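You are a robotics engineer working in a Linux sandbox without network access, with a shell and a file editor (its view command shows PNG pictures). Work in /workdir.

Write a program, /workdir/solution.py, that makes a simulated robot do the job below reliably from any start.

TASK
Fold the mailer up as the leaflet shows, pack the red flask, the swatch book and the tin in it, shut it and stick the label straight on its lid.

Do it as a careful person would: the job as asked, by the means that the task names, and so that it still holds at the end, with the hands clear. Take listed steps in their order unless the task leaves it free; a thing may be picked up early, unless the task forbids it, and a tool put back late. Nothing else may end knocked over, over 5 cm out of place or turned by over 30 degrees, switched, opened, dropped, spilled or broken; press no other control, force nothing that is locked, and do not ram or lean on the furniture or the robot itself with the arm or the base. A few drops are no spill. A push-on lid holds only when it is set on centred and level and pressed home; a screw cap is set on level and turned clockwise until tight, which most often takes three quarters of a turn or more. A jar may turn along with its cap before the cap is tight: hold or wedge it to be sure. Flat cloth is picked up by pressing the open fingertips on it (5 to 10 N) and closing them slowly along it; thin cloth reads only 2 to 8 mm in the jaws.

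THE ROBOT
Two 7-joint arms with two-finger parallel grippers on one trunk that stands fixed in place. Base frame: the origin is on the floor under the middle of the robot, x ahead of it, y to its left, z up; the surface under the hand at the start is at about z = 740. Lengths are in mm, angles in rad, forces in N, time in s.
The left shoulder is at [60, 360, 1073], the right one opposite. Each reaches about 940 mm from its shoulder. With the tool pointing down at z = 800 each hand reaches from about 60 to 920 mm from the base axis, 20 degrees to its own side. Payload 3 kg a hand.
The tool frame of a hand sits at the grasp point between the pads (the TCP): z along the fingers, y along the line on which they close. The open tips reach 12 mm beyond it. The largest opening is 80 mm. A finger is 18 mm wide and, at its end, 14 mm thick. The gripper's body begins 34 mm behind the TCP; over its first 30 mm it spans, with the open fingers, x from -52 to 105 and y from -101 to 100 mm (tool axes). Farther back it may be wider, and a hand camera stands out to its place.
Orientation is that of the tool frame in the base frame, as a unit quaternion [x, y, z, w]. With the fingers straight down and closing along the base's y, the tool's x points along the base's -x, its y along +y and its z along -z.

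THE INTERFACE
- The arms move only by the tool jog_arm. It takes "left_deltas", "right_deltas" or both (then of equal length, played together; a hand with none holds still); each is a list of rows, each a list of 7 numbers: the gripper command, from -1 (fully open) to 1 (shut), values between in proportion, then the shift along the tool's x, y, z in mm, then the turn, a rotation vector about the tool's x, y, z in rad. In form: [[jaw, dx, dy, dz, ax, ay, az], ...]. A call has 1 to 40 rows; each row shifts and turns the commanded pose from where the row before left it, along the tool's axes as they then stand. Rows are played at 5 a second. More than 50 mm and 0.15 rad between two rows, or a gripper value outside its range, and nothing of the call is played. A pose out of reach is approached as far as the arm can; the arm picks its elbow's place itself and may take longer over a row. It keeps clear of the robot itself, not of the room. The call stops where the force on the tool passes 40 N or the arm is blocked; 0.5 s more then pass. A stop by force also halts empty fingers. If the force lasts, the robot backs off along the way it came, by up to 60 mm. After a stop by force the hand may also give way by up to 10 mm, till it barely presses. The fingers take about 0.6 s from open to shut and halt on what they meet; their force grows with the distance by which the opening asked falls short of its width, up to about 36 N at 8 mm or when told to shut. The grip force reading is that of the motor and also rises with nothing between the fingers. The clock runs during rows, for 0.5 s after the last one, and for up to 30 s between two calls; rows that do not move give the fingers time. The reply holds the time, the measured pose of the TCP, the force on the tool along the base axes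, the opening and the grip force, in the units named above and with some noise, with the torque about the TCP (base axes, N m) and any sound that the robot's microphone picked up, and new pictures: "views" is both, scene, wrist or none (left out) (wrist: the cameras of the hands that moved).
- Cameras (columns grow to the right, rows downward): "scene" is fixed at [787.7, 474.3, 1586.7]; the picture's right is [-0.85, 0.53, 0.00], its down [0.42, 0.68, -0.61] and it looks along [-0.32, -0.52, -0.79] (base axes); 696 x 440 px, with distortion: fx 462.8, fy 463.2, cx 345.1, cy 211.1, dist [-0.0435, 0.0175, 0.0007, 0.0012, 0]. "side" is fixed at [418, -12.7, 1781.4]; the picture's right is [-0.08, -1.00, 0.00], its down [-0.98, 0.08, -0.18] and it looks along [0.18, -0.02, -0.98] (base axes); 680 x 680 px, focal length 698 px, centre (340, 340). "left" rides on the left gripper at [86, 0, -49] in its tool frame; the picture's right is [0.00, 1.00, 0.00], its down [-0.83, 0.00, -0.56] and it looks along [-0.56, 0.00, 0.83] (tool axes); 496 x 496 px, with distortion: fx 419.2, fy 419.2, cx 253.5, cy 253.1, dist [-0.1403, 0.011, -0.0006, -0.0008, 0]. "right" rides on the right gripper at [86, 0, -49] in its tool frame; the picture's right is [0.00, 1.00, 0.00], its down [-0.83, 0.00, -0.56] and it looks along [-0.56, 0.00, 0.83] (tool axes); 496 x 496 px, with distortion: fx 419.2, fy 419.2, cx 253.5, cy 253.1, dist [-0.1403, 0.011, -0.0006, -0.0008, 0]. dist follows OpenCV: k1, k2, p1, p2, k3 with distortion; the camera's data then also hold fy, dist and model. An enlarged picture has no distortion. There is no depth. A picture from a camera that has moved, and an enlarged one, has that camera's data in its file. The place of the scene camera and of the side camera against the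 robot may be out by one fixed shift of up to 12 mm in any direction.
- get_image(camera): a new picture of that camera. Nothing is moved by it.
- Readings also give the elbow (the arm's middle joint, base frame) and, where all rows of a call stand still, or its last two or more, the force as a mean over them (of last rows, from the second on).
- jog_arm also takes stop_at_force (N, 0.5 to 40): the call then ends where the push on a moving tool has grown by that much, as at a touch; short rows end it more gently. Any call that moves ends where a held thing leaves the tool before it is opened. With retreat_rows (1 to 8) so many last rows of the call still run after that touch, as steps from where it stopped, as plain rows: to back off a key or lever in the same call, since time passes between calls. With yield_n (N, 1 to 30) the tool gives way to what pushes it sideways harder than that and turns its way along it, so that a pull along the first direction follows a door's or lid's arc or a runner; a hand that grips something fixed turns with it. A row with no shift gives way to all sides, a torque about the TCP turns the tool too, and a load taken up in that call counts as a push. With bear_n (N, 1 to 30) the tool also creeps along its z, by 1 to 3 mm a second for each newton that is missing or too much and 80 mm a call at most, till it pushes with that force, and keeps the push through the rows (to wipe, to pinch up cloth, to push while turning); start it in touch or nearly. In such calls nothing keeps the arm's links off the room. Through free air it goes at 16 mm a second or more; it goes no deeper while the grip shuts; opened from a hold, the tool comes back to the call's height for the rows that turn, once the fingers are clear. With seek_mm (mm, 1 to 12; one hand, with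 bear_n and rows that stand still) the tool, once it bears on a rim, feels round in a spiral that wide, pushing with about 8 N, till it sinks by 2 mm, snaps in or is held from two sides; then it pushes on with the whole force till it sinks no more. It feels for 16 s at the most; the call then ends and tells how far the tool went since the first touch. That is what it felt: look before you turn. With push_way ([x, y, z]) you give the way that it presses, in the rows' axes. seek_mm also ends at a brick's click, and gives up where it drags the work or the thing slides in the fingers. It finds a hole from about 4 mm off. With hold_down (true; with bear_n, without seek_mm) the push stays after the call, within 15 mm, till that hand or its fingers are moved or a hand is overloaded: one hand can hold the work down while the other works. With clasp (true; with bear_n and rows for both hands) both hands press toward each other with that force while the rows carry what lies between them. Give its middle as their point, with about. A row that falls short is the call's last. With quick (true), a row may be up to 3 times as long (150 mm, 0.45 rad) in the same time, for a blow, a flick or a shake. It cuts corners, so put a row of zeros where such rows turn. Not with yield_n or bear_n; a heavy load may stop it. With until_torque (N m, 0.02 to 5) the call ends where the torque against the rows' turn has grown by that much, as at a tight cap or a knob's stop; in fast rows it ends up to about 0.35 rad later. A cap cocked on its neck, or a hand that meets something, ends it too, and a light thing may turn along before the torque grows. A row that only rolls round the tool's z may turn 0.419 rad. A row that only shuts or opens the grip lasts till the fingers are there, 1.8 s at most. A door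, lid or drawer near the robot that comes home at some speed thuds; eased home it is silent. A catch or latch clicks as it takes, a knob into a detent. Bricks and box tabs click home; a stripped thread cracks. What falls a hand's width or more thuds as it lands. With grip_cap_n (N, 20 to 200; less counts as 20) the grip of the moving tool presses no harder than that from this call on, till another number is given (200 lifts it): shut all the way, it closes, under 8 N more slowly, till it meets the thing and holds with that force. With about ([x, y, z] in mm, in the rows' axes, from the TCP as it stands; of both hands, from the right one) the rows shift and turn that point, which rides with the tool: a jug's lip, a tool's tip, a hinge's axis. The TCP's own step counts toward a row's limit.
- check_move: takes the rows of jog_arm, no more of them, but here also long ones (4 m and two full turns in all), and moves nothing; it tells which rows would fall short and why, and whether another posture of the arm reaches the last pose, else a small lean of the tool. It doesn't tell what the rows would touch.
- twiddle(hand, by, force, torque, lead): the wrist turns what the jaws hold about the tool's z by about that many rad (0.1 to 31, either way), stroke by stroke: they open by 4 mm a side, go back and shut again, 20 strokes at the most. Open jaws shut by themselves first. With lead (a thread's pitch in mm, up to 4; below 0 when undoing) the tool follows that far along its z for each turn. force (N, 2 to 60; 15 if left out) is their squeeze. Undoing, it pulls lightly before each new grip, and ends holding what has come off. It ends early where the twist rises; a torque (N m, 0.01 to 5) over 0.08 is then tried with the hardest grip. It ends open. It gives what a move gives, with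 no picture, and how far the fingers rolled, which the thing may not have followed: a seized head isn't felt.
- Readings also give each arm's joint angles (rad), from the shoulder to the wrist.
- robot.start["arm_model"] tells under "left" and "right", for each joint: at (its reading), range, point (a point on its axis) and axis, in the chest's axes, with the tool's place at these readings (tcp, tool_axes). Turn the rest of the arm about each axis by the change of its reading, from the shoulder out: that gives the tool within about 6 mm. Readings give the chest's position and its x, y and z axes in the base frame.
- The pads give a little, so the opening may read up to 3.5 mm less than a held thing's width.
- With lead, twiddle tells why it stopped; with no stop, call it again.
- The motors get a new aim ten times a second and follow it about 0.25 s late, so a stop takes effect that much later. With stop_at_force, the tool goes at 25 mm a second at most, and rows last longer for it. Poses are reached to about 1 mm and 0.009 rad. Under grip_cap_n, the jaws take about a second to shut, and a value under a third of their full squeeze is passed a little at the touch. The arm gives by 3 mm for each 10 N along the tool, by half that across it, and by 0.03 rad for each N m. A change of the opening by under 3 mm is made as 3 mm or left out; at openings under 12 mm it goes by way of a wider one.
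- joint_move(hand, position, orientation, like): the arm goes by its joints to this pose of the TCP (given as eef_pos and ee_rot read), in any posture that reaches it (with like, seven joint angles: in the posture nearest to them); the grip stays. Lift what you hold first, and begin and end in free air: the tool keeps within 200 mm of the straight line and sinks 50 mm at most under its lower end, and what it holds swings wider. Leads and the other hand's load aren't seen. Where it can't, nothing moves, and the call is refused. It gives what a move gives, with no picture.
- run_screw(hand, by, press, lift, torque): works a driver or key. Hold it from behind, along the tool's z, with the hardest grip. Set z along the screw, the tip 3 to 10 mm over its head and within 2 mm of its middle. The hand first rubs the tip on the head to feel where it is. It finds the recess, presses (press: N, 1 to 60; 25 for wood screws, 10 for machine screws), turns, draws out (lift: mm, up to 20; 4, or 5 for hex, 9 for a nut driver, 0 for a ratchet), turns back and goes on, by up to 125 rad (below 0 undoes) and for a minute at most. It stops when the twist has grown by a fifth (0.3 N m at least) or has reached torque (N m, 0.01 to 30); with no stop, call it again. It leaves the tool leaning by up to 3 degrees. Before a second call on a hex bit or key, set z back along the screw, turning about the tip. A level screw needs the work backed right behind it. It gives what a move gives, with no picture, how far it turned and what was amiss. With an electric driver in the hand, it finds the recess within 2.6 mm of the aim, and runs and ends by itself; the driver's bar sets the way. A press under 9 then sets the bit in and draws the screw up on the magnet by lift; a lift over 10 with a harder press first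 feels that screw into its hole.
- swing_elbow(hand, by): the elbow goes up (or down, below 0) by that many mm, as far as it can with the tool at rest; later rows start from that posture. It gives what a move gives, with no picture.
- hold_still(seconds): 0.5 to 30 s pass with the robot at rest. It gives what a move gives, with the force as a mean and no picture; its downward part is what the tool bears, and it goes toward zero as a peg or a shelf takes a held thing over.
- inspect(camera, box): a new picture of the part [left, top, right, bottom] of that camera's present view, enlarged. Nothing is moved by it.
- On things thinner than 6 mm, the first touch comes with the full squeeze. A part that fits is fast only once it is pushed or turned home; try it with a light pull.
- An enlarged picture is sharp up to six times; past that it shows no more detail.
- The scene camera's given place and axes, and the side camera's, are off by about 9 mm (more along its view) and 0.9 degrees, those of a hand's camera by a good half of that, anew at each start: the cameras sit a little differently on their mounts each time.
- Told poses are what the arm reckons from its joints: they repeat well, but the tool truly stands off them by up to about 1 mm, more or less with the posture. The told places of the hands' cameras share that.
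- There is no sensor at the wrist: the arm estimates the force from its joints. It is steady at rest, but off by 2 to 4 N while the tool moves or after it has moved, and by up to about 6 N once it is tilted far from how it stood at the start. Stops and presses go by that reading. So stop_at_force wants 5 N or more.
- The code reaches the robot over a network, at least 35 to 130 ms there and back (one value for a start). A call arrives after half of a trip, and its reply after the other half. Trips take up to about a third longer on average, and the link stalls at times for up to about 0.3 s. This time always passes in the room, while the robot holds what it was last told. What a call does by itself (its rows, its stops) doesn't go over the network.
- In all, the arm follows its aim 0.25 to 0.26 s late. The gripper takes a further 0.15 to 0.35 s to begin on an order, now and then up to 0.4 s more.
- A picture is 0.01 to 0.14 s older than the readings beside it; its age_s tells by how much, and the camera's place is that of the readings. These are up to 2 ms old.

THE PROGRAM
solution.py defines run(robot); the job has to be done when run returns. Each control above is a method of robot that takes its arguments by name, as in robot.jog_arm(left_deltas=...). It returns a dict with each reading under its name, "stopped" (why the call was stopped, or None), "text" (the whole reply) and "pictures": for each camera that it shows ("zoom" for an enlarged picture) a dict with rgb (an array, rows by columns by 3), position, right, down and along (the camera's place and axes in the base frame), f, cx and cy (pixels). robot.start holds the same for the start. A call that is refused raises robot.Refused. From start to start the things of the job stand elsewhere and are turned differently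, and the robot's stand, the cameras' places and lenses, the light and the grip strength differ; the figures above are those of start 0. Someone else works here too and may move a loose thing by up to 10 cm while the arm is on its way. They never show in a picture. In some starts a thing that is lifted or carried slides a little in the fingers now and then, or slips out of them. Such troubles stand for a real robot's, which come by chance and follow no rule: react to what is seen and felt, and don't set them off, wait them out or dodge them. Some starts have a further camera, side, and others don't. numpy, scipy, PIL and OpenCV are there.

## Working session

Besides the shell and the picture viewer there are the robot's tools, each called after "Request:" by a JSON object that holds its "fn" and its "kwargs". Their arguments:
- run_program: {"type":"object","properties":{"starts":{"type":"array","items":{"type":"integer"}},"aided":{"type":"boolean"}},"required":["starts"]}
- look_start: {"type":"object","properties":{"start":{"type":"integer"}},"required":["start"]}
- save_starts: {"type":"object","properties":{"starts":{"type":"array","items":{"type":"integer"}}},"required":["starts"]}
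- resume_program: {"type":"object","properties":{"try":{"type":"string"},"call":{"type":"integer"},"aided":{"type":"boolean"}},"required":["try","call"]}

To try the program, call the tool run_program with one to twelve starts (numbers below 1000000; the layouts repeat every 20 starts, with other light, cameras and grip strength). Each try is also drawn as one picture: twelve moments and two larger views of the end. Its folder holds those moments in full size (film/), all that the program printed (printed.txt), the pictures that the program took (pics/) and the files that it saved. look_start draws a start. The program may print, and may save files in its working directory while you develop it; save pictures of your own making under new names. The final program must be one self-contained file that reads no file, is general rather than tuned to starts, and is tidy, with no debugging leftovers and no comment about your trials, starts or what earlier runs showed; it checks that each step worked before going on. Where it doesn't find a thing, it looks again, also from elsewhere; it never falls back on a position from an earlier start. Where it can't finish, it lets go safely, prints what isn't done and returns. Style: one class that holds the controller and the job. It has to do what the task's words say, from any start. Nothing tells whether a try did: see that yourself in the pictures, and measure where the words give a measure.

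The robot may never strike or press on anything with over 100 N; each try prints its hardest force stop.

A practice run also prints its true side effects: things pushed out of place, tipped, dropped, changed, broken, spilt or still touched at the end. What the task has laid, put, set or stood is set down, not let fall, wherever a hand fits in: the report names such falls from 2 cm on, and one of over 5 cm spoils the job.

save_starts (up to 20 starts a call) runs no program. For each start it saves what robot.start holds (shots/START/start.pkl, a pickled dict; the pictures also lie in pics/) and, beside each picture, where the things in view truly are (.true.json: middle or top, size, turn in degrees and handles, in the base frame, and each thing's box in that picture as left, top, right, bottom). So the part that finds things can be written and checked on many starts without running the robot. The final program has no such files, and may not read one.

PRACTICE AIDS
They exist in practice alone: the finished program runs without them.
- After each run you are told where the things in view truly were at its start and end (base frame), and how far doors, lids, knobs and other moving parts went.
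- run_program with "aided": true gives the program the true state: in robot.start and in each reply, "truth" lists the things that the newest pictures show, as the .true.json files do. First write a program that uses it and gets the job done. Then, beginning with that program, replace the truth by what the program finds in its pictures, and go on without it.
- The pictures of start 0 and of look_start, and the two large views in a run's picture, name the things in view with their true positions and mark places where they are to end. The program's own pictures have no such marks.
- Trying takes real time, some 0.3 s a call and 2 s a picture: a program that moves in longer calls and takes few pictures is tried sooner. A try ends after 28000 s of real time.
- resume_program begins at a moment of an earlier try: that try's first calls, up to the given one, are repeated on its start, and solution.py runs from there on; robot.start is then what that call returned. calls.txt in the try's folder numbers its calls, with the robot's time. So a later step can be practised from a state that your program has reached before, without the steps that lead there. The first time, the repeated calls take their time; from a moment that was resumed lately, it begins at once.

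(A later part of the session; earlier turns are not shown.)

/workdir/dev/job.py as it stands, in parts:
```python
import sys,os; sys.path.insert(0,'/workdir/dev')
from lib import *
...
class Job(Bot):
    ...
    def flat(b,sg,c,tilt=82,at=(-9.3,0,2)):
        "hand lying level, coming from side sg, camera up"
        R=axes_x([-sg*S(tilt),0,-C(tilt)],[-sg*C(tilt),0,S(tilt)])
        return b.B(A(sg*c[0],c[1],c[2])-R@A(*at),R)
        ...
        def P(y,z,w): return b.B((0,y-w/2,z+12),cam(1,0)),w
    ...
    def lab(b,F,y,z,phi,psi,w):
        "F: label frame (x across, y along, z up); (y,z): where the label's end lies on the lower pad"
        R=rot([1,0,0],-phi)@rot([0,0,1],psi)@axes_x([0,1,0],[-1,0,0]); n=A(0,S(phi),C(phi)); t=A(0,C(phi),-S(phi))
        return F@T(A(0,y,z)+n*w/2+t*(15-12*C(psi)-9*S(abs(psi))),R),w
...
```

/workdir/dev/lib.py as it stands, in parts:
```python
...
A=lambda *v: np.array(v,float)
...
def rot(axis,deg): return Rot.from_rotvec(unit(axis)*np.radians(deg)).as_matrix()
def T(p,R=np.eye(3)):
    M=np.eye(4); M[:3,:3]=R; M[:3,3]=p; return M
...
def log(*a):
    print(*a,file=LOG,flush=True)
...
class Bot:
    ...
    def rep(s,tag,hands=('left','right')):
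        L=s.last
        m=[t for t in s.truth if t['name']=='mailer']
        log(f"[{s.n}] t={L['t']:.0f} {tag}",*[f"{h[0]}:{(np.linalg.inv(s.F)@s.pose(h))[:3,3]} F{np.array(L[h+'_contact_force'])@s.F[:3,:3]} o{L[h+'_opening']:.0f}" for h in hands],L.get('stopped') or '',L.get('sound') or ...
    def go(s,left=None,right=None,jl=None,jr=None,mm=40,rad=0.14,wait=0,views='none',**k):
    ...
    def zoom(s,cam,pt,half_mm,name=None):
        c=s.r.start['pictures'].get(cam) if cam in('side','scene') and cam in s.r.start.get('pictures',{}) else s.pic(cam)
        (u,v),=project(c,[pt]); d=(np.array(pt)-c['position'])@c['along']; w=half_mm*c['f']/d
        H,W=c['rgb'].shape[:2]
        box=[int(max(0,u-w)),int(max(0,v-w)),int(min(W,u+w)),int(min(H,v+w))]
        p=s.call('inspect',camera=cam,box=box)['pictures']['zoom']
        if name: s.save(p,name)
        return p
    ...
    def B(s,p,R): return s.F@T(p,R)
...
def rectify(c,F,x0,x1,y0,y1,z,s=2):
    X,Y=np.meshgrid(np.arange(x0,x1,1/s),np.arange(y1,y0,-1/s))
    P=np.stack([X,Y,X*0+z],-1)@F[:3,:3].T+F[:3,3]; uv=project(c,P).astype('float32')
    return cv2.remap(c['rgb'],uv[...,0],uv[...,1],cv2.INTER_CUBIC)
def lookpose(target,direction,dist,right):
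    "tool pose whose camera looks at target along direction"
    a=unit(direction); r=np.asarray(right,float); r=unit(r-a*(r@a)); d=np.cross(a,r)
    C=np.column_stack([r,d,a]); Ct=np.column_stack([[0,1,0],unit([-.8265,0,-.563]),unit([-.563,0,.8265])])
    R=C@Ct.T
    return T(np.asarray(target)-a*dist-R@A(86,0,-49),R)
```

```bash
cd /workdir; ls runs | tail -5; d=$(ls -d runs/* | tail -1); ls $d; cat $d/log.txt | cut -c1-400; cat $d/calls.txt | tail -30; cat dev/mont.py; python3 dev/mont.py 3 500 "$d/l?.png"
```

```text
078_start18
079_start18
080_start18
081_start18
082_start18
calls.txt
film
film.png
l0.pkl
l0.png
l1.pkl
l1.png
l2.pkl
l2.png
l3.pkl
l3.png
l4.pkl
l4.png
l5.pkl
l5.png
log.txt
pics
printed.txt
solution.py
[10] t=601 laid r:[ 22.6 -24.9  77.9] F[ 1.8 -0.2  1.9] o0   | bw=91 fw=89 llw=94 lwt=82 l=90 rfe=90 riw=99 rlw=92 row=90 rwt=81 tf=89 ([550.0, 65.0, 741.0], -93.0, 0)
{'name': 'label', 'centre': [555.0, 44.0, 807.0], 'size': [56.0, 76.0, 0.0], 'yaw': -94.0, 'tilt': 2, 'foot_top_z': [796.0, 819.0]}
[16] t=607 out r:[ 22.7 -38.3  81.3] F[ 0.9 -0.5  1.6] o16   | bw=91 fw=89 liw=97 llw=94 lwt=82 l=90 riw=99 rlw=92 row=90 rwt=81 tf=89 ([540.0, 64.0, 741.0], -96.0, 0)
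{'name': 'label', 'centre': [539.0, 43.0, 808.0], 'size': [56.0, 76.0, 0.0], 'yaw': -97.0, 'tilt': 21, 'foot_top_z': [797.0, 818.0]}
{'name': 'label', 'centre': [511.0, 40.0, 816.0], 'size': [56.0, 76.0, 0.0], 'yaw': -105.0, 'tilt': 44, 'foot_top_z': [797.0, 836.0]}
219 570.7 s get_image
220 570.8 s inspect
221 574.6 s jog_arm
222 574.7 s get_image
223 574.8 s inspect
224 578.2 s jog_arm
225 578.3 s get_image
226 578.4 s inspect
227 582.8 s jog_arm
228 582.9 s get_image
229 583.0 s inspect
230 590.2 s jog_arm
231 593.6 s jog_arm
232 593.7 s get_image
233 593.8 s inspect
234 597.6 s jog_arm
235 597.7 s get_image
236 597.8 s inspect
237 601.0 s jog_arm
238 601.1 s get_image
239 601.2 s inspect
240 603.5 s jog_arm
241 603.6 s get_image
242 603.7 s inspect
243 607.1 s jog_arm
244 607.2 s get_image
245 607.3 s inspect
246 610.1 s jog_arm
247 610.2 s get_image
248 610.3 s inspect
import sys,cv2,numpy as np,glob,os
import os; os.path.exists("/workdir/tmp/a.png") and os.remove("/workdir/tmp/a.png")
# usage: mont.py cols size pattern...
cols=int(sys.argv[1]); sz=int(sys.argv[2]); fs=[]
last=sorted(glob.glob('/workdir/runs/*'))[-1]
for p in sys.argv[3:]: fs+=sorted(glob.glob(p if p.startswith(('/','runs','tmp')) else last+'/'+p))
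ims=[]
for f in fs:
    i=cv2.imread(f); k=sz/max(i.shape[:2]); i=cv2.resize(i,None,fx=k,fy=k,interpolation=cv2.INTER_AREA if k<1 else cv2.INTER_CUBIC)
    g=min(2.2,200/np.percentile(i,97)); i=np.clip(i*g,0,255).astype('uint8')
    cv2.putText(i,os.path.basename(f)[:-4],(3,14),0,0.5,(0,255,255),1); ims.append(i)
H=max(i.shape[0] for i in ims); W=max(i.shape[1] for i in ims)
ims=[cv2.copyMakeBorder(i,0,H-i.shape[0],0,W-i.shape[1],0) for i in ims]
while len(ims)%cols: ims.append(ims[0]*0)
cv2.imwrite('/workdir/tmp/a.png',np.vstack([np.hstack(ims[i:i+cols]) for i in range(0,len(ims),cols)]))
```

View /workdir/tmp/a.png

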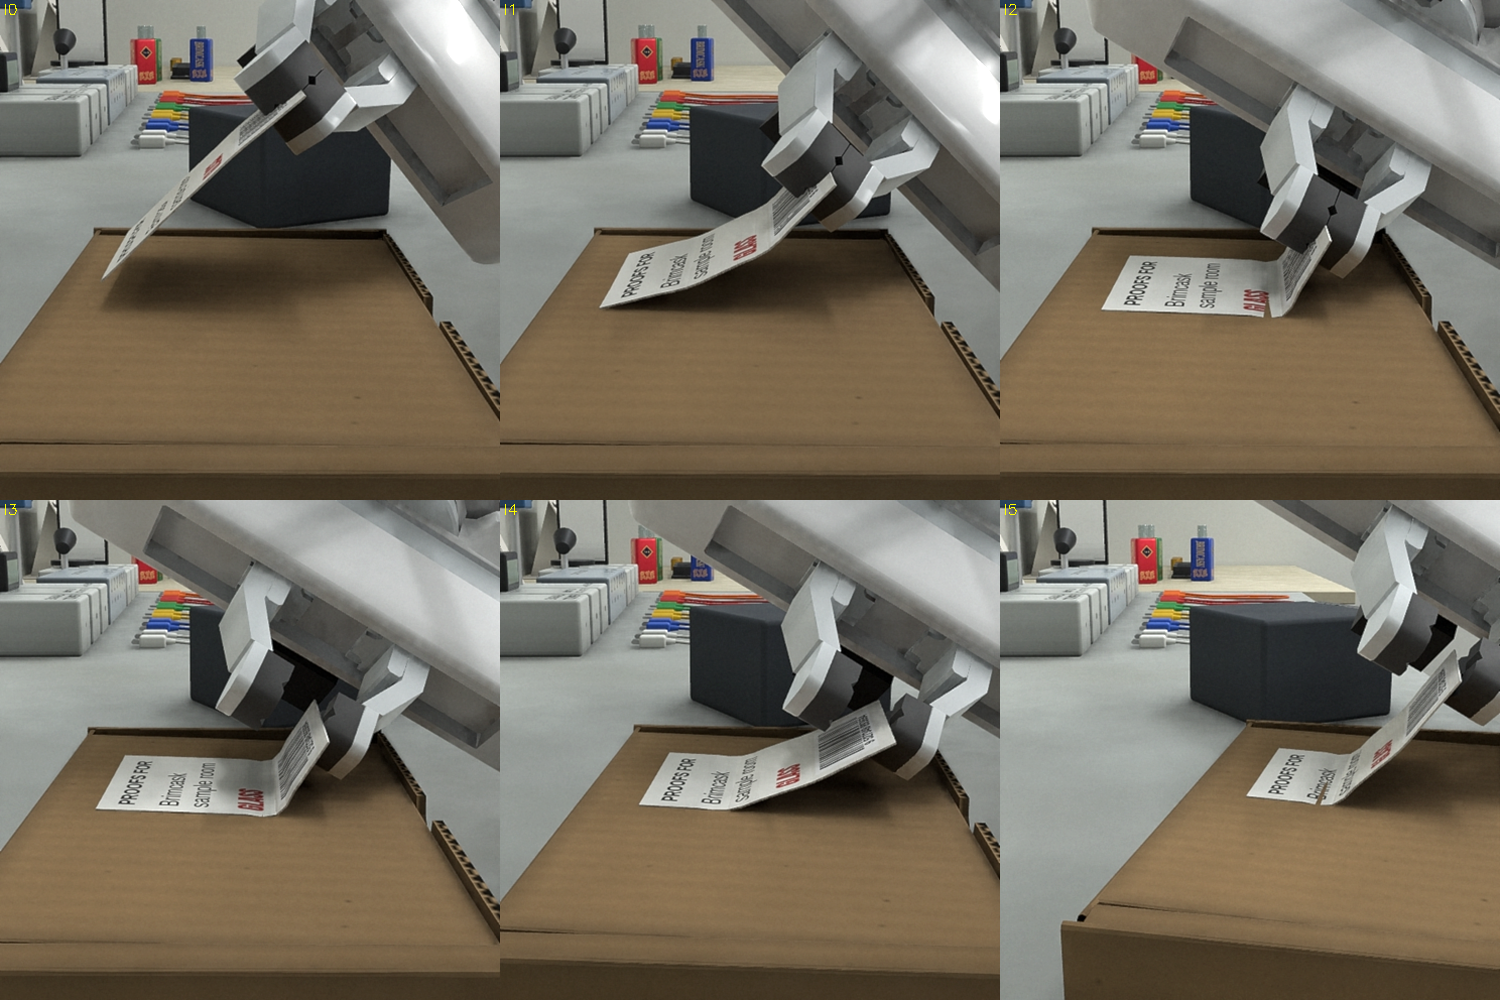

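```bash
cd /workdir; cat > solution.py <<'E'
import sys,os; sys.path.insert(0,'/workdir/dev')
from job import *
@job
def run(b):
    b.F=T((549,66,740),rot([0,0,1],-93)); b.jaw['right']=1; z=A(0,0,1)
    F=b.B((22,-38,58.3),np.eye(3)); P=lambda y,z,phi,w=0:b.lab(F,y,z-2,phi,50,w); c=b.B((22,0,70),np.eye(3))[:3,3]
    H=lambda x,y,z,t=60:b.flat(-1,(-x,y,z),t,at=(-9,0,12))
    b.go(left=[H(-80,18,130),H(-10,18,75),H(14,18,63)],jl=0); b.zoom('scene',c,110,'l0')
    b.go(left=H(14,18,55),mm=1.5,wait=3); b.rep('pressed'); log(b.known['label'])
    b.go(right=[P(12.5,22,60,w) for w in np.linspace(0,16,5)],wait=3); b.zoom('scene',c,110,'l1')
    b.go(right=[P(0,20,60,16)],mm=2,wait=3); b.zoom('scene',c,110,'l2'); b.rep('out'); log(b.known['label'])
    b.go(right=[P(-12,20,60,16)],mm=2,wait=3); b.zoom('scene',c,110,'l3'); b.rep('out'); log(b.known['label'])
    b.go(right=[P(-40,40,60,16),P(-80,120,40,16)],mm=8,wait=3); b.zoom('scene',c,110,'l4'); log(b.known['label'])
    b.go(left=H(14,18,75),mm=3,wait=3); b.zoom('scene',c,110,'l5');  log(b.known['label'])
    b.go(left=H(-100,18,150)); b.go(left=lookpose(c,-z*0.25+b.F[:3,0],260,(1,0,0))); b.zoom('left',c,75,'l6')
    cv2.imwrite('l6.png',cv2.imread('l6.png')[::-1,::-1])
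E
```

```text
(no output)
```

Request:
{"fn": "resume_program", "kwargs": {"try": "082_start18", "call": 239, "aided": true}}

```text
start 18: the program ran to its end; ended at 633 s after 23 calls; force stops 0; side effects: none; picture: runs/083_start18/film.png
truly, at the start (base frame, mm): mailer middle [542.0, 18.0, 742.0], turned -149.0 degrees; red flask middle [513.0, 276.0, 749.0], turned 25.0 degrees; mailer inside top [544.0, 15.0, 743.0], turned -149.0 degrees; swatch book middle [590.0, 340.0, 748.0], turned 2.0 degrees; tin middle [415.0, 385.0, 749.0], turned -53.0 degrees; label middle [451.0, -357.0, 815.0], turned -65.0 degrees; mailer tuck flap middle [667.0, -192.0, 741.0], turned to 0.0 degrees (shut 90.0, open 0.0); mailer lid middle [627.0, -125.0, 742.0], turned to 0.0 degrees (shut 90.0, open 0.0); mailer left lid wing middle [715.0, -74.0, 742.0], turned to 0.0 degrees (shut 90.0, open 0.0); mailer right lid wing middle [540.0, -178.0, 742.0], turned to -0.0 degrees (shut 90.0, open 0.0); mailer back wall middle [585.0, -54.0, 742.0], turned to -0.1 degrees (shut 90.0, open 0.0); mailer left front ear middle [598.0, 148.0, 742.0], turned to -0.0 degrees (shut 90.0, open 0.0); label feeder middle [491.0, -338.0, 777.0], turned -65.0 degrees; mailer left back ear middle [683.0, 6.0, 742.0], turned to -0.0 degrees (shut 90.0, open 0.0); mailer right back ear middle [486.0, -112.0, 742.0], turned to -0.0 degrees (shut 90.0, open 0.0); mailer leaflet middle [882.0, 18.0, 873.0], turned -90.0 degrees
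truly, at the end (base frame, mm): mailer middle [550.0, 64.0, 741.0], turned -93.0 degrees; red flask middle [466.0, 297.0, 749.0], turned -10.0 degrees; swatch book middle [574.0, 342.0, 748.0], turned -13.0 degrees; tin middle [415.0, 385.0, 749.0], turned -53.0 degrees; label middle [554.0, 45.0, 796.0], turned -94.0 degrees; mailer left wall top middle [554.0, 154.0, 797.0], turned to 82.0 degrees (shut 90.0, open 0.0); mailer left outer wall middle [554.0, 157.0, 769.0], turned to 89.5 degrees (shut 90.0, open 0.0); mailer left lid wing middle [554.0, 144.0, 774.0], turned to 94.0 degrees (shut 90.0, open 0.0); mailer left inner wall middle [554.0, 150.0, 770.0], turned to 97.2 degrees (shut 90.0, open 0.0); mailer front wall middle [493.0, 66.0, 769.0], turned to 89.4 degrees (shut 90.0, open 0.0); mailer lid middle [550.0, 64.0, 794.0], turned to 91.5 degrees (shut 90.0, open 0.0); mailer tuck flap middle [496.0, 66.0, 768.0], turned to 88.0 degrees (shut 90.0, open 0.0); mailer right wall top middle [546.0, -26.0, 797.0], turned to 80.5 degrees (shut 90.0, open 0.0); mailer right front ear middle [514.0, -25.0, 768.0], turned to 89.5 degrees (shut 90.0, open 0.0); mailer back wall middle [606.0, 61.0, 769.0], turned to 90.9 degrees (shut 90.0, open 0.0); mailer right lid wing middle [546.0, -17.0, 774.0], turned to 92.2 degrees (shut 90.0, open 0.0)
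truly, parts that move: mailer tuck flap turns from 90 (shut) to 0 (open) degrees: 0 at the start, 0 to 90 on the way, 88 at the end; mailer lid turns from 90 (shut) to 0 (open) degrees: 0 at the start, 0 to 91.5 on the way, 91.5 at the end; mailer left lid wing turns from 90 (shut) to 0 (open) degrees: 0 at the start, 0 to 94 on the way, 94 at the end; mailer right lid wing turns from 90 (shut) to 0 (open) degrees: -0 at the start, -0 to 92.2 on the way, 92.2 at the end; mailer back wall turns from 90 (shut) to 0 (open) degrees: -0.1 at the start, -0.1 to 91.3 on the way, 90.9 at the end; mailer left front ear turns from 90 (shut) to 0 (open) degrees: -0 at the start, -0 to -0 on the way, -0 at the end; mailer left back ear turns from 90 (shut) to 0 (open) degrees: -0 at the start, -0 to -0 on the way, -0 at the end; mailer right back ear turns from 90 (shut) to 0 (open) degrees: -0 at the start, -0 to -0 on the way, -0 at the end
```

```bash
cd /workdir; dev/L 300; python3 dev/mont.py 4 400 "l?.png"
```

```text
/workdir/runs/083_start18
[4] t=610 pressed l:[ 8.3 19.  74.4] F[ 0.5  1.  18.8] o0 r:[ 23.6 -24.7  78.5] F[2.9 0.6 1.6] o0   | bw=91 fw=89 liw=97 lwt=82 l=92 rfe=90 riw=99 rlw=92 row=90 rwt=80 tf=88 ([550.0, 64.0, 741.0], -93.0, 0)
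{'name': 'label', 'centre': [555.0, 44.0, 808.0], 'size': [56.0, 76.0, 0.0], 'yaw': -94.0, 'tilt': 1, 'foot_top_z': [796.0, 819.0]}
[10] t=615 out l:[ 8.3 18.9 74.4] F[ 0.5  0.7 18.6] o0 r:[ 22.1 -31.7  79.6] F[-0.   0.1  1.7] o16   | bw=91 fw=89 liw=97 lwt=82 l=92 rfe=90 riw=99 rlw=92 row=90 rwt=80 tf=88 ([550.0, 64.0, 741.0], -93.0, 0)
{'name': 'label', 'centre': [554.0, 46.0, 801.0], 'size': [56.0, 76.0, 0.0], 'yaw': -94.0, 'tilt': 6, 'foot_top_z': [796.0, 805.0]}
[13] t=618 out l:[ 8.3 18.9 74.4] F[ 0.4  1.2 18.4] o0 r:[ 22.  -43.3  79.7] F[-0.5  0.5  2.5] o16   | bw=91 fw=89 liw=97 lwt=82 l=92 rfe=90 riw=99 rlw=92 row=90 rwt=80 tf=88 ([550.0, 64.0, 741.0], -93.0, 0)
{'name': 'label', 'centre': [554.0, 45.0, 796.0], 'size': [56.0, 76.0, 0.0], 'yaw': -94.0, 'tilt': 2, 'foot_top_z': [795.0, 798.0]}
{'name': 'label', 'centre': [554.0, 45.0, 796.0], 'size': [56.0, 76.0, 0.0], 'yaw': -94.0, 'tilt': 2, 'foot_top_z': [795.0, 798.0]}
{'name': 'label', 'centre': [554.0, 45.0, 796.0], 'size': [56.0, 76.0, 0.0], 'yaw': -94.0, 'tilt': 2, 'foot_top_z': [795.0, 798.0]}
```

View /workdir/tmp/a.png

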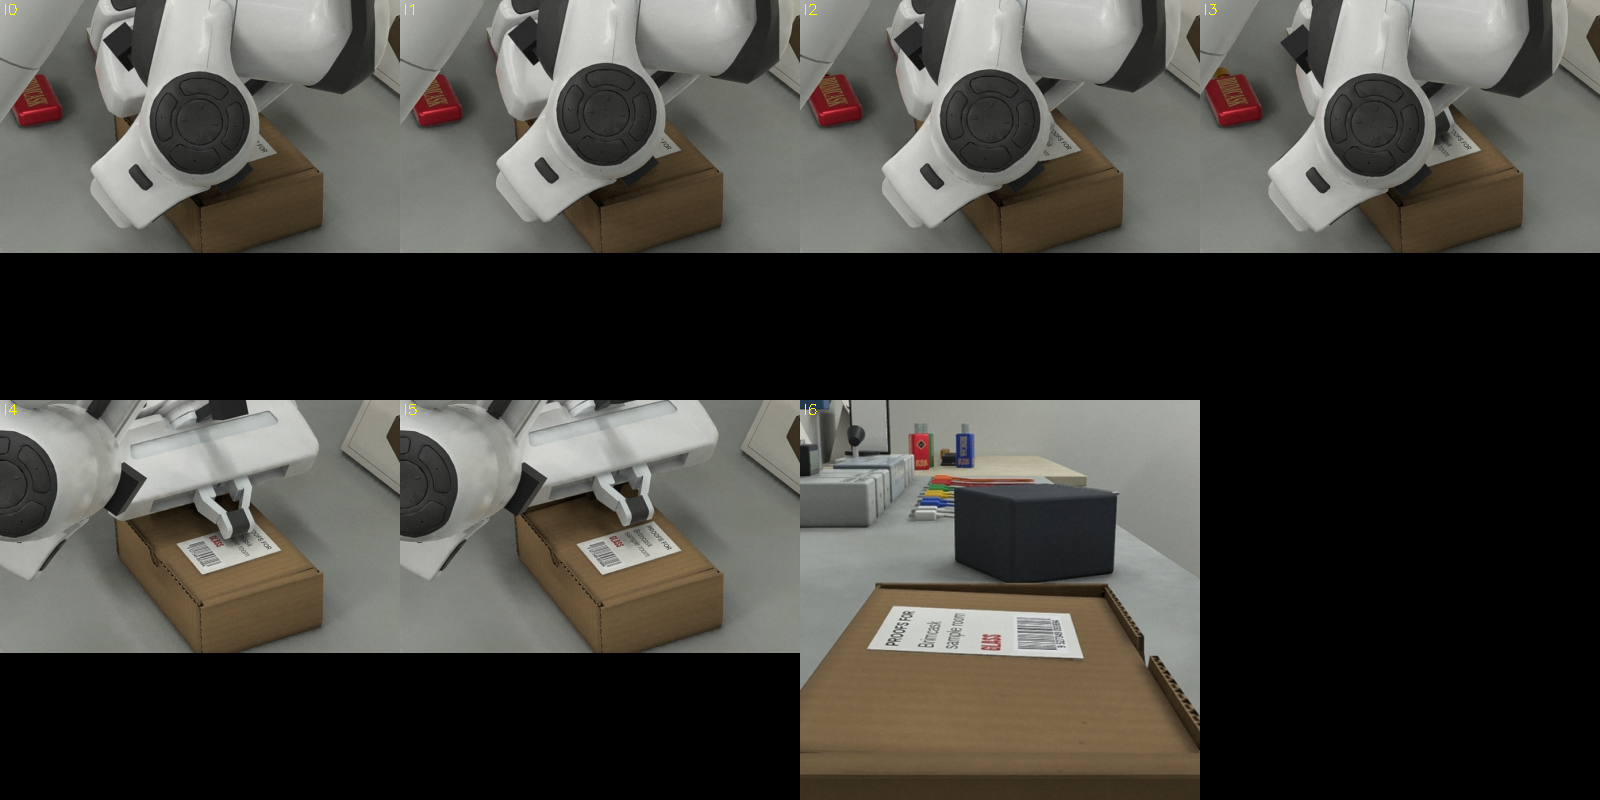

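```bash
cd /workdir
cat dev/arm.py; cat dev/model.py; cat runs/034_start18/solution.py; ls shots/0 shots/0/pics; python3 - <<'E'
import pickle,glob
for i in range(20):
    s=pickle.load(open(f'shots/{i}/start.pkl','rb'))
    print(i,list(s['pictures']),[round(v) for v in s['pictures']['scene']['position']],[round(v) for v in s['left_eef_pos']],[round(v) for v in s['right_eef_pos']], [round(v) for v in s['chest position']] if 'chest position' in s else '')
print(s.keys())
E
```

```text
import sys; sys.path.insert(0,'/workdir/dev')
import pickle,numpy as np
from scipy.spatial.transform import Rotation as Rot
AM=pickle.load(open('/workdir/shots/0/start.pkl','rb'))['arm_model']; CH=np.array([0,0,1073.])
def rodr(a,t):
    K=np.array([[0,-a[2],a[1]],[a[2],0,-a[0]],[-a[1],a[0],0]]); return np.eye(3)+np.sin(t)*K+(1-np.cos(t))*K@K
class Arm:
    def __init__(s,h):
        m=AM[h]; s.h=h; s.q0=np.array(m['at']); s.P=np.array(m['point'])+CH; s.A=np.array(m['axis']); s.A/=np.linalg.norm(s.A,axis=1)[:,None]
        s.rng=np.array(m['range']); s.M=np.eye(4); s.M[:3,:3]=Rot.from_matrix(np.array(m['tool_axes']).T).as_matrix(); s.M[:3,3]=np.array(m['tcp'])+CH
        P,Ax=s.P,s.A; sg=1 if h=='right' else -1
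        side=Ax[5]*sg; f=Ax[4]*sg; up=np.array([0,0,1.]); W=P[4]; top=P[6]+up*107
        s.caps=[(2,P[0],P[2],62),(3,P[3]-Ax[3]*45,P[3]+Ax[3]*45,60),(4,W-f*384,W-f*230,56),(4,W-f*220+side*30,W+side*80,50),
                (5,W,top,50),(5,top+up*5,P[6]+up*50,46),(6,P[6]+up*50,P[6]+up*20,44)]
        t=lambda *p:(s.M@np.array([*p,1.]))[:3]
        s.caps+=[(6,t(0,-72,-62),t(0,72,-62),31),(6,t(88,0,-49),t(30,0,-90),18),(6,t(0,0,-125),t(0,-65*1,-125),28),(6,t(0,0,-125),t(0,65*1,-125),22),(6,t(0,0,0),t(0,0,-40),14)]
    def chain(s,q):
        G=np.eye(4); out=[]; ax=[]; pt=[]
        for i in range(7):
            ax.append(G[:3,:3]@s.A[i]); pt.append(G[:3,:3]@s.P[i]+G[:3,3])
            E=np.eye(4); E[:3,:3]=rodr(s.A[i],q[i]-s.q0[i]); E[:3,3]=s.P[i]-E[:3,:3]@s.P[i]; G=G@E; out.append(G)
        return out,np.array(ax),np.array(pt)
    def fk(s,q): return s.chain(q)[0][-1]@s.M
    def step(s,q,Tg,n=6,pull=0.0):
        for _ in range(n):
            G,ax,pt=s.chain(q); Tc=G[-1]@s.M
            e=np.r_[(Tg[:3,3]-Tc[:3,3])/1000,Rot.from_matrix(Tg[:3,:3]@Tc[:3,:3].T).as_rotvec()*.3]
            J=np.vstack([np.cross(ax,Tc[:3,3]-pt).T/1000,ax.T*.3]); w=np.ones(7)
            for _ in range(3):
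                Jw=J*w; Ji=Jw.T@np.linalg.inv(Jw@Jw.T+1e-5*np.eye(6)); d=w*(Ji@e)
                if pull: d+=w*((np.eye(7)-Ji@Jw)@(pull*(s.q0-q)*[1,1,1,1,1,1,0]))
                bad=((q+d<s.rng[:,0])|(q+d>s.rng[:,1]))&(w>0)
                if not bad.any(): break
                w[bad]=0
            d*=min(1,.3/np.abs(d).max()) if np.abs(d).max()>0 else 1
            q=np.clip(q+d,s.rng[:,0],s.rng[:,1])
        return q
    def go(s,q,Tg,pull=0.02):
        T0=s.fk(q); rv=Rot.from_matrix(T0[:3,:3].T@Tg[:3,:3]).as_rotvec(); d=Tg[:3,3]-T0[:3,3]
        n=int(max(np.linalg.norm(d)/50,np.linalg.norm(rv)/.2))+1
        for i in range(1,n+1):
            Ti=np.eye(4); Ti[:3,:3]=T0[:3,:3]@Rot.from_rotvec(rv*i/n).as_matrix(); Ti[:3,3]=T0[:3,3]+d*i/n; q=s.step(q,Ti,2,pull)
        q=s.step(q,Tg,3); Tc=s.fk(q)
        return q,np.linalg.norm(Tc[:3,3]-Tg[:3,3])+100*np.linalg.norm(Rot.from_matrix(Tg[:3,:3]@Tc[:3,:3].T).as_rotvec())
    def balls(s,q):
        G=s.chain(q)[0]; out=[]
        for k,(i,a,b,r) in enumerate(s.caps):
            for u in np.linspace(0,1,int(np.linalg.norm(a-b)/15)+2): out.append([*(G[i][:3,:3]@(a+(b-a)*u)+G[i][:3,3]),r,k])
        return np.array(out)
    def margin(s,q): m=np.minimum(q-s.rng[:,0],s.rng[:,1]-q); return round(float(m.min()),2),int(m.argmin())+1
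NAMES='upper elbow fore bar wrist wrist2 flange palm cam bump cable finger'.split()
ARM={h:Arm(h) for h in('left','right')}
def gap(ql,qr):
    a=ARM['left'].balls(ql); b=ARM['right'].balls(qr)
    D=np.linalg.norm(a[:,None,:3]-b[None,:,:3],axis=2)-a[:,None,3]-b[None,:,3]; i,j=np.unravel_index(D.argmin(),D.shape)
    return round(float(D.min())),NAMES[int(a[i,4])],NAMES[int(b[j,4])]
def low(h,q):
    a=ARM[h].balls(q); a=a[a[:,4]<7]; return round(float((a[:,2]-a[:,3]).min()-740))
def solve(h,Tg,via=None):
    a=ARM[h]; q=a.q0
    for v in (via or []): q,_=a.go(q,v)
    return a.go(q,Tg)
import sys; sys.path.insert(0,'/workdir/dev')
import numpy as np, cv2
from scipy.spatial.transform import Rotation as Rot
def rect(x0,x1,y0,y1): return [(x0,y0),(x1,y0),(x1,y1),(x0,y1)]
# name: parent, hinge point, outward direction, outline
PAN={'floor':(None,None,None,rect(-93,93,-56.5,56.5)),
 'front':('floor',(0,-56.5),(0,-1),rect(-90.5,90.5,-111.5,-56.5)),
 'back':('floor',(0,56.5),(0,1),rect(-90.5,90.5,56.5,111.5)),
 'lid':('back',(0,111.5),(0,1),rect(-82.5,82.5,111.5,221)),
 'tuck':('lid',(0,221),(0,1),[(-77.5,221),(77.5,221),(77.5,251),(72.2,263.7),(59.5,269),(-59.5,269),(-72.2,263.7),(-77.5,251)])}
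for s,n in((1,'R'),(-1,'L')):
    m=lambda P,t=1:[(s*x,t*y) for x,y in P]
    ear=[(90.5,59),(143,59),(143,93),(118,108),(90.5,110)]
    PAN['wing'+n]=('lid',(s*82.5,0),(s,0),m([(82.5,114),(95,118),(108,127),(120,146),(128,163),(128,199),(82.5,214)]))
    PAN['fear'+n]=('front',(s*90.5,0),(s,0),m(ear,-1)); PAN['bear'+n]=('back',(s*90.5,0),(s,0),m(ear))
    PAN['outer'+n]=('floor',(s*93,0),(s,0),m(rect(93,148,-58,58)))
    PAN['top'+n]=('outer'+n,(s*148,0),(s,0),m(rect(148,155,-55,55)))
    PAN['inner'+n]=('top'+n,(s*155,0),(s,0),m([(155,-54),(208,-50.5),(208,50.5),(155,54)]))
def frames(ang):
    G={}
    for n,(p,h,d,_) in PAN.items():
        if p is None: G[n]=np.eye(4); continue
        M=np.eye(4); M[:3,:3]=Rot.from_rotvec(np.radians(ang.get(n,0))*np.array([d[1],-d[0],0.])).as_matrix(); c=np.array([*h,1.5]); M[:3,3]=c-M[:3,:3]@c
        G[n]=G[p]@M
    return G
def _cloud(P,st=3):
    P=np.array(P,float); lo,hi=P.min(0),P.max(0)
    g=np.array([(x,y) for x in np.arange(lo[0],hi[0],st) for y in np.arange(lo[1],hi[1],st) if cv2.pointPolygonTest(P.astype('float32'),(float(x),float(y)),False)>=0])
    e=np.vstack([np.linspace(a,b,int(np.linalg.norm(a-b)/1.5)+2) for a,b in zip(P,np.roll(P,-1,0))])
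    g=np.vstack([g,e]); return np.c_[g,np.full(len(g),1.5)]
CL={n:_cloud(v[3]) for n,v in PAN.items()}
def clouds(ang):
    G=frames(ang); return {n:CL[n]@G[n][:3,:3].T+G[n][:3,3] for n in PAN}
def sbox(P,lo,hi):
    d=np.maximum(np.array(lo)-P,P-np.array(hi)); return np.linalg.norm(np.maximum(d,0),axis=1)+np.minimum(d.max(1),0)
BOX={'palm':((-20,-101,-100),(20,101,-35)),'neck':((-30,-60,-100),(30,60,-65)),'small':((-52,-16,-82),(-30,16,-47)),'cam':((72,-13,-82),(105,13,-50)),'mount':((30,-6,-98),(80,6,-70)),'flange':((-42,-42,-260),(42,42,-100)),'bump':((-22,-88,-140),(22,88,-105))}
def hand(P,w):
    out={n:sbox(P,*b) for n,b in BOX.items()}
    for s,n in((1,'f+'),(-1,'f-')):
        y=s*P[:,1]-w/2; th=np.interp(P[:,2],[-24,12],[26,14])
        d=np.stack([np.abs(P[:,0])-np.interp(P[:,2],[-24,12],[10.5,9]),np.maximum(-y,y-th),np.maximum(P[:,2]-12,-34-P[:,2])],1)
        out[n]=np.linalg.norm(np.maximum(d,0),axis=1)+np.minimum(d.max(1),0)
    return out
def handpts(w):
    pts={}
    B=dict(BOX); B['f+']=((-9,w/2,-34),(9,w/2+14,12)); B['f-']=((-9,-w/2-14,-34),(9,-w/2,12))
    for n,(lo,hi) in B.items():
        g=np.stack(np.meshgrid(*[np.linspace(a,b,int((b-a)/7)+2) for a,b in zip(lo,hi)]),-1).reshape(-1,3)
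        pts[n]=g[((g==lo)|(g==hi)).any(1)]
    return pts
def near(Th,w,ang,lim=8,other=None):
    "parts of a hand at Th (box frame) that come within lim of a panel face, the table or the other hand"
    Ti=np.linalg.inv(Th); out=[]
    cl={n:(P,1.5) for n,P in clouds(ang).items()}
    if other: cl.update({'O'+n:(P@other[0][:3,:3].T+other[0][:3,3],0) for n,P in handpts(other[1]).items()})
    for n,(P,t) in cl.items():
        for k,d in hand(P@Ti[:3,:3].T+Ti[:3,3],w).items():
            if d.min()-t<lim: out.append((round(d.min()-t),k,n))
    for k,P in handpts(w).items():
        z=(P@Th[:3,:3].T+Th[:3,3])[:,2].min()
        if z<lim: out.append((round(z),k,'table'))
    return ' '.join(f'{k}/{n}:{d}' for d,k,n in sorted(out))
import sys,os; sys.path.insert(0,'/workdir/dev')
from job import *
@job
def run(b):
    b.boxframe(); b.front(); b.boxframe(); b.back(peak=[155,160,152][VAR]); b.boxframe(); b.pic('scene','a3')
    b.go(right=T((500,-400,1000),cam(-1,0)))
    b.grip_front(1)
    FB=T((540,70,740),rot([0,0,1],-90)); G=np.linalg.inv(b.F)@b.cmd['left']
    up=T((0,0,3))
    b.go(left=[up@b.cmd['left'],up@FB@G],mm=15,rad=.08); b.F=FB
    b.go(left=T((0,0,-3))@FB@G,mm=2,wait=2); b.pic('scene','a4'); b.rep('B')
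shots/0:
pics
start.pkl

shots/0/pics:
000_left.json
000_left.png
000_left.true.json
000_right.json
000_right.png
000_right.true.json
000_scene.json
000_scene.png
000_scene.true.json
000_side.json
000_side.png
000_side.true.json
0 ['scene', 'right', 'left', 'side'] [788, 474, 1587] [468, 212, 1044] [529, -240, 1045] [0, 0, 1073]
1 ['scene', 'right', 'left', 'side'] [154, -668, 1365] [564, 330, 1024] [603, -132, 1081] [0, 0, 1073]
2 ['scene', 'right', 'left', 'side'] [286, -633, 1588] [647, 204, 1055] [538, -218, 1005] [0, 0, 1073]
3 ['scene', 'right', 'left', 'side'] [134, -700, 1355] [500, 303, 1001] [626, -217, 978] [0, 0, 1073]
4 ['scene', 'right', 'left', 'side'] [93, -751, 1397] [647, 151, 1031] [516, -394, 1069] [0, 0, 1073]
5 ['scene', 'right', 'left', 'side'] [123, 1000, 2203] [567, 409, 1030] [679, -130, 999] [0, 0, 1073]
6 ['scene', 'right', 'left', 'side'] [193, 734, 1406] [546, 291, 1040] [480, -71, 998] [0, 0, 1073]
7 ['scene', 'right', 'left', 'side'] [265, -611, 1477] [452, 246, 996] [579, -104, 1027] [0, 0, 1073]
8 ['scene', 'right', 'left', 'side'] [52, -1028, 1641] [511, 250, 991] [523, -226, 1003] [0, 0, 1073]
9 ['scene', 'right', 'left', 'side'] [135, -663, 1445] [406, 328, 1037] [406, -59, 1079] [0, 0, 1073]
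10 ['scene', 'right', 'left', 'side'] [494, 628, 1406] [499, 214, 1045] [490, -154, 1040] [0, 0, 1073]
11 ['scene', 'right', 'left', 'side'] [257, -735, 1379] [536, 290, 997] [651, -195, 984] [0, 0, 1073]
12 ['scene', 'right', 'left', 'side'] [352, -814, 1835] [382, 397, 1007] [484, 19, 1085] [0, 0, 1073]
13 ['scene', 'right', 'left', 'side'] [911, -691, 1914] [406, 316, 1028] [479, -71, 979] [0, 0, 1073]
14 ['scene', 'right', 'left', 'side'] [162, -653, 1468] [533, 267, 977] [549, -207, 1018] [0, 0, 1073]
15 ['scene', 'right', 'left', 'side'] [97, -621, 1384] [521, 335, 1038] [669, -182, 1030] [0, 0, 1073]
16 ['scene', 'right', 'left', 'side'] [96, -870, 1550] [511, 337, 1036] [606, -35, 1048] [0, 0, 1073]
17 ['scene', 'right', 'left', 'side'] [348, 744, 1418] [456, 269, 1041] [514, -146, 1018] [0, 0, 1073]
18 ['scene', 'right', 'left', 'side'] [2, -992, 1538] [532, 341, 993] [673, -190, 1016] [0, 0, 1073]
19 ['scene', 'right', 'left', 'side'] [194, -654, 1373] [462, 276, 1077] [598, -144, 977] [0, 0, 1073]
dict_keys(['stopped', 'text', 't', 'left_eef_pos', 'left_ee_rot', 'left_contact_force', 'left_torque', 'left_opening', 'left_finger_force', 'left_joint angles', 'left_elbow', 'right_eef_pos', 'right_ee_rot', 'right_contact_force', 'right_torque', 'right_opening', 'right_finger_force', 'right_joint angles', 'right_elbow', 'chest position', 'chest axes', 'pictures', 'arm_model'])
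```

```bash
cd /workdir; cat > dev/top.py <<'E'
import sys; sys.path.insert(0,'/workdir/dev')
from lib import *
import model
ims=[]
for i in range(int(sys.argv[1]),int(sys.argv[2])):
    s=pickle.load(open(f'shots/{i}/start.pkl','rb'))
    F=T((0,0,0),rot([0,0,1],-90))
    k=.3
    a=rectify(s['pictures']['side'],F,-850,850,100,1150,740,k); b=rectify(s['pictures']['scene'],F,-850,850,100,1150,740,k)
    im=np.where(b.sum(2,keepdims=True)>0,b,a) if len(sys.argv)>3 else np.where(a.sum(2,keepdims=True)>0,a,b)
    im=np.clip(im*min(2.2,200/np.percentile(im,97)),0,255).astype('uint8')[:,:,::-1].copy()
    px=lambda x,y:(int((850-y)*k),int((1150-x)*k))
    for x in range(200,1100,200):
        for y in range(-800,801,200): cv2.circle(im,px(x,y),1,(0,255,255),-1)
    cv2.circle(im,px(400,0),3,(0,0,255),-1)
    cv2.putText(im,str(i),(3,16),0,.6,(0,255,255),2); ims.append(im)
while len(ims)%3: ims.append(ims[0]*0)
cv2.imwrite('tmp/a.png',np.vstack([np.hstack(ims[i:i+3]) for i in range(0,len(ims),3)]))
E
python3 dev/top.py 0 12 s
```

```text
(no output)
```

View /workdir/tmp/a.png

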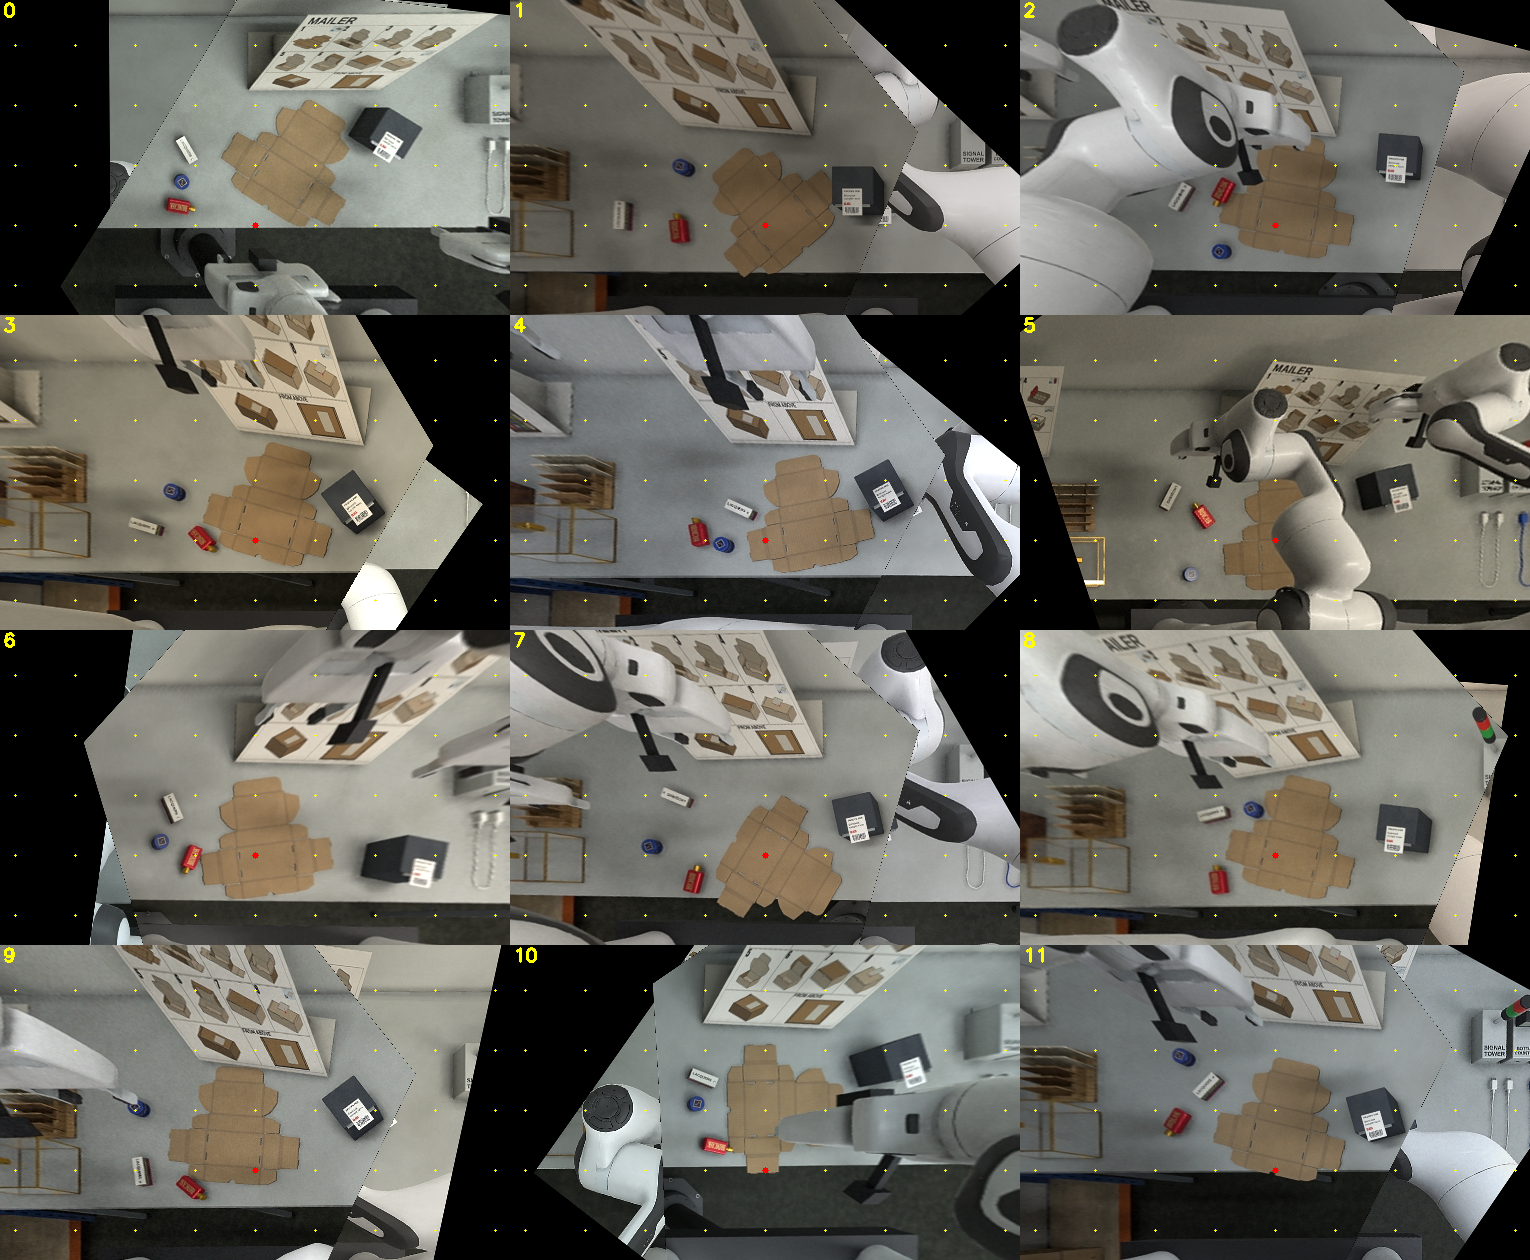

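```bash
cd /workdir; python3 - <<'E'
import pickle,json,glob
names={}
for i in range(20):
    K={}
    for f in glob.glob(f'shots/{i}/pics/*.true.json'):
        t=json.load(open(f)); t=t if isinstance(t,list) else t.get('things',t)
        for x in t: K[x['name']]=x
    for n in K: names[n]=names.get(n,0)+1
    g=lambda n:(tuple(int(v) for v in K[n]['centre']),int(K[n]['yaw'])) if n in K else None
    print(i,g('mailer'),'F',g('label feeder'),'L',g('label'),'leaf',g('mailer leaflet'),'|',g('red flask'),g('swatch book'),g('tin'))
print(names)
p=pickle.load(open('runs/083_start18/l6.pkl','rb')); print(p['rgb'].shape,{k:v for k,v in p.items() if k!='rgb'})
s=pickle.load(open('shots/3/start.pkl','rb')); print({k:v for k,v in s['pictures']['left'].items() if k!='rgb'}); print(s['arm_model']['left']['range'],s['arm_model']['left']['at'])
E
cat runs/055_start18/solution.py; grep -l check_move runs/*/solution.py
```

```text
0 ((556, -63, 742), -123) F ((709, -350, 777), -122) L ((671, -326, 815), -122) leaf None | ((471, 275, 749), 169) ((657, 255, 748), 120) ((552, 272, 749), 171)
1 ((401, -75, 742), -49) F None L ((436, -345, 815), -89) leaf ((797, 32, 873), -94) | ((381, 247, 749), -84) ((419, 427, 748), -93) ((575, 234, 749), 34)
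2 ((415, -63, 742), -100) F ((599, -433, 777), -94) L ((554, -430, 815), -94) leaf ((791, -18, 873), -94) | ((492, 134, 752), 63) ((478, 263, 748), -120) ((306, 137, 749), 10)
3 ((446, -42, 742), -106) F ((491, -355, 777), -53) L ((455, -382, 815), -53) leaf ((829, -165, 873), -97) | ((393, 159, 749), 132) ((437, 349, 748), 164) ((550, 257, 749), -60)
4 ((432, -154, 742), -79) F ((548, -426, 777), -61) L ((509, -448, 815), -61) leaf ((838, -93, 873), -91) | ((437, 214, 749), -77) ((513, 75, 748), 156) ((394, 128, 749), 77)
5 ((343, -25, 742), -86) F ((554, -321, 777), -77) L ((510, -332, 815), -77) leaf ((756, -2, 873), -96) | ((476, 262, 749), -54) ((535, 368, 748), 62) ((277, 300, 749), -40)
6 ((372, -3, 741), -82) F None L ((320, -363, 815), -101) leaf None | ((372, 249, 749), 68) ((538, 309, 748), 114) ((430, 347, 749), 151)
7 ((386, 8, 742), 150) F ((505, -328, 777), -77) L ((461, -338, 815), -77) leaf ((808, 24, 873), -88) | ((307, 224, 749), -104) ((574, 287, 748), -22) ((411, 366, 749), -27)
8 ((395, -37, 742), -104) F None L ((421, -436, 815), -97) leaf None | ((326, 192, 749), -82) ((539, 206, 748), -167) ((553, 74, 749), -110)
9 ((481, 54, 741), -94) F None L ((544, -384, 815), -53) leaf None | ((348, 179, 749), 140) ((406, 342, 748), 98) ((611, 352, 749), -1)
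10 ((583, 22, 742), -179) F None L ((673, -353, 815), -72) leaf None | ((461, 173, 749), 166) ((682, 219, 748), 158) ((599, 242, 749), -56)
11 ((490, -27, 741), -103) F ((550, -371, 777), -75) L ((506, -383, 815), -75) leaf None | ((548, 296, 749), 57) ((666, 191, 748), -134) ((761, 270, 749), 21)
12 ((435, 68, 742), 55) F None L ((301, -288, 815), -55) leaf None | ((389, 490, 749), -97) ((501, 354, 748), -103) ((329, 327, 749), -108)
13 ((552, 94, 742), -100) F None L ((555, -352, 815), -113) leaf None | ((508, 267, 752), 2) ((584, 389, 748), 172) ((742, 284, 749), 12)
14 ((398, -25, 741), -121) F ((464, -353, 777), -115) L ((424, -334, 815), -115) leaf None | ((250, 207, 749), -6) ((314, 291, 748), 84) ((362, 210, 749), 61)
15 ((340, -38, 741), -90) F ((543, -298, 777), -93) L ((498, -296, 815), -93) leaf ((800, -96, 873), -91) | ((578, 169, 749), -79) ((379, 303, 748), 18) ((633, 291, 749), 9)
16 ((364, -5, 741), -105) F ((575, -257, 777), -121) L ((537, -234, 815), -121) leaf ((805, 114, 873), -85) | ((509, 312, 749), -167) ((512, 443, 748), 175) ((400, 291, 749), 143)
17 ((417, -7, 741), -108) F ((596, -308, 777), -108) L ((553, -294, 815), -108) leaf None | ((538, 257, 749), -94) ((334, 380, 748), -27) ((549, 364, 749), -99)
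18 ((542, 18, 742), -149) F ((491, -338, 777), -65) L ((451, -357, 815), -65) leaf ((882, 18, 873), -90) | ((513, 276, 749), 25) ((590, 340, 748), 2) ((415, 385, 749), -53)
19 ((490, -49, 741), -105) F ((555, -355, 777), -105) L ((512, -343, 815), -105) leaf None | ((392, 253, 749), 32) ((707, 218, 748), 13) ((562, 371, 749), 67)
{'mailer': 20, 'red flask': 20, 'mailer inside': 20, 'swatch book': 20, 'tin': 20, 'label': 20, 'mailer right back ear': 18, 'mailer right wall top': 14, 'mailer right inner wall': 12, 'mailer right outer wall': 13, 'mailer right lid wing': 18, 'mailer left front ear': 7, 'label feeder': 13, 'mailer right front ear': 8, 'mailer back wall': 15, 'mailer lid': 16, 'mailer leaflet': 9, 'mailer left lid wing': 9, 'mailer tuck flap': 15, 'mailer left inner wall': 10, 'mailer left back ear': 5, 'long divider': 1, 'mailer left wall top': 6, 'mailer left outer wall': 5, 'mailer front wall': 5}
(496, 496, 3) {'position': array([560.9, 294.2, 872.8]), 'right': array([ 0.9985, -0.0539, -0.0124]), 'down': array([-0.0011, -0.2439,  0.9698]), 'along': array([-0.0553, -0.9683, -0.2436]), 'f': 830.3, 'cx': 244.6, 'cy': 247.9, 'age_s': 0.044}
{'position': array([ 413.9,  302.9, 1050.7]), 'right': array([ 2.3e-03,  1.0e+00, -1.0e-04]), 'down': array([ 0.8286, -0.0018,  0.5598]), 'along': array([ 0.5598, -0.0014, -0.8286]), 'f': 419.2, 'cx': 253.5, 'cy': 253.1, 'fy': 419.2, 'dist': array([-0.1403,  0.011 , -0.0006, -0.0008,  0.    ]), 'model': 'radial', 'age_s': 0.037}
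[[-2.86234, 2.86234], [-1.72788, 1.72788], [-2.86234, 2.86234], [0.10472, 3.03687], [-2.86234, 2.86234], [-0.57596, 3.12414], [-3.64774, 2.07694]] [0.04643, -0.21625, 0.08186, 2.50542, 0.02321, 0.85347, 0.10978]cat: runs/055_start18/solution.py: No such file or directory
```

```bash
cd /workdir; python3 dev/top.py 12 20 s
```

```text
(no output)
```

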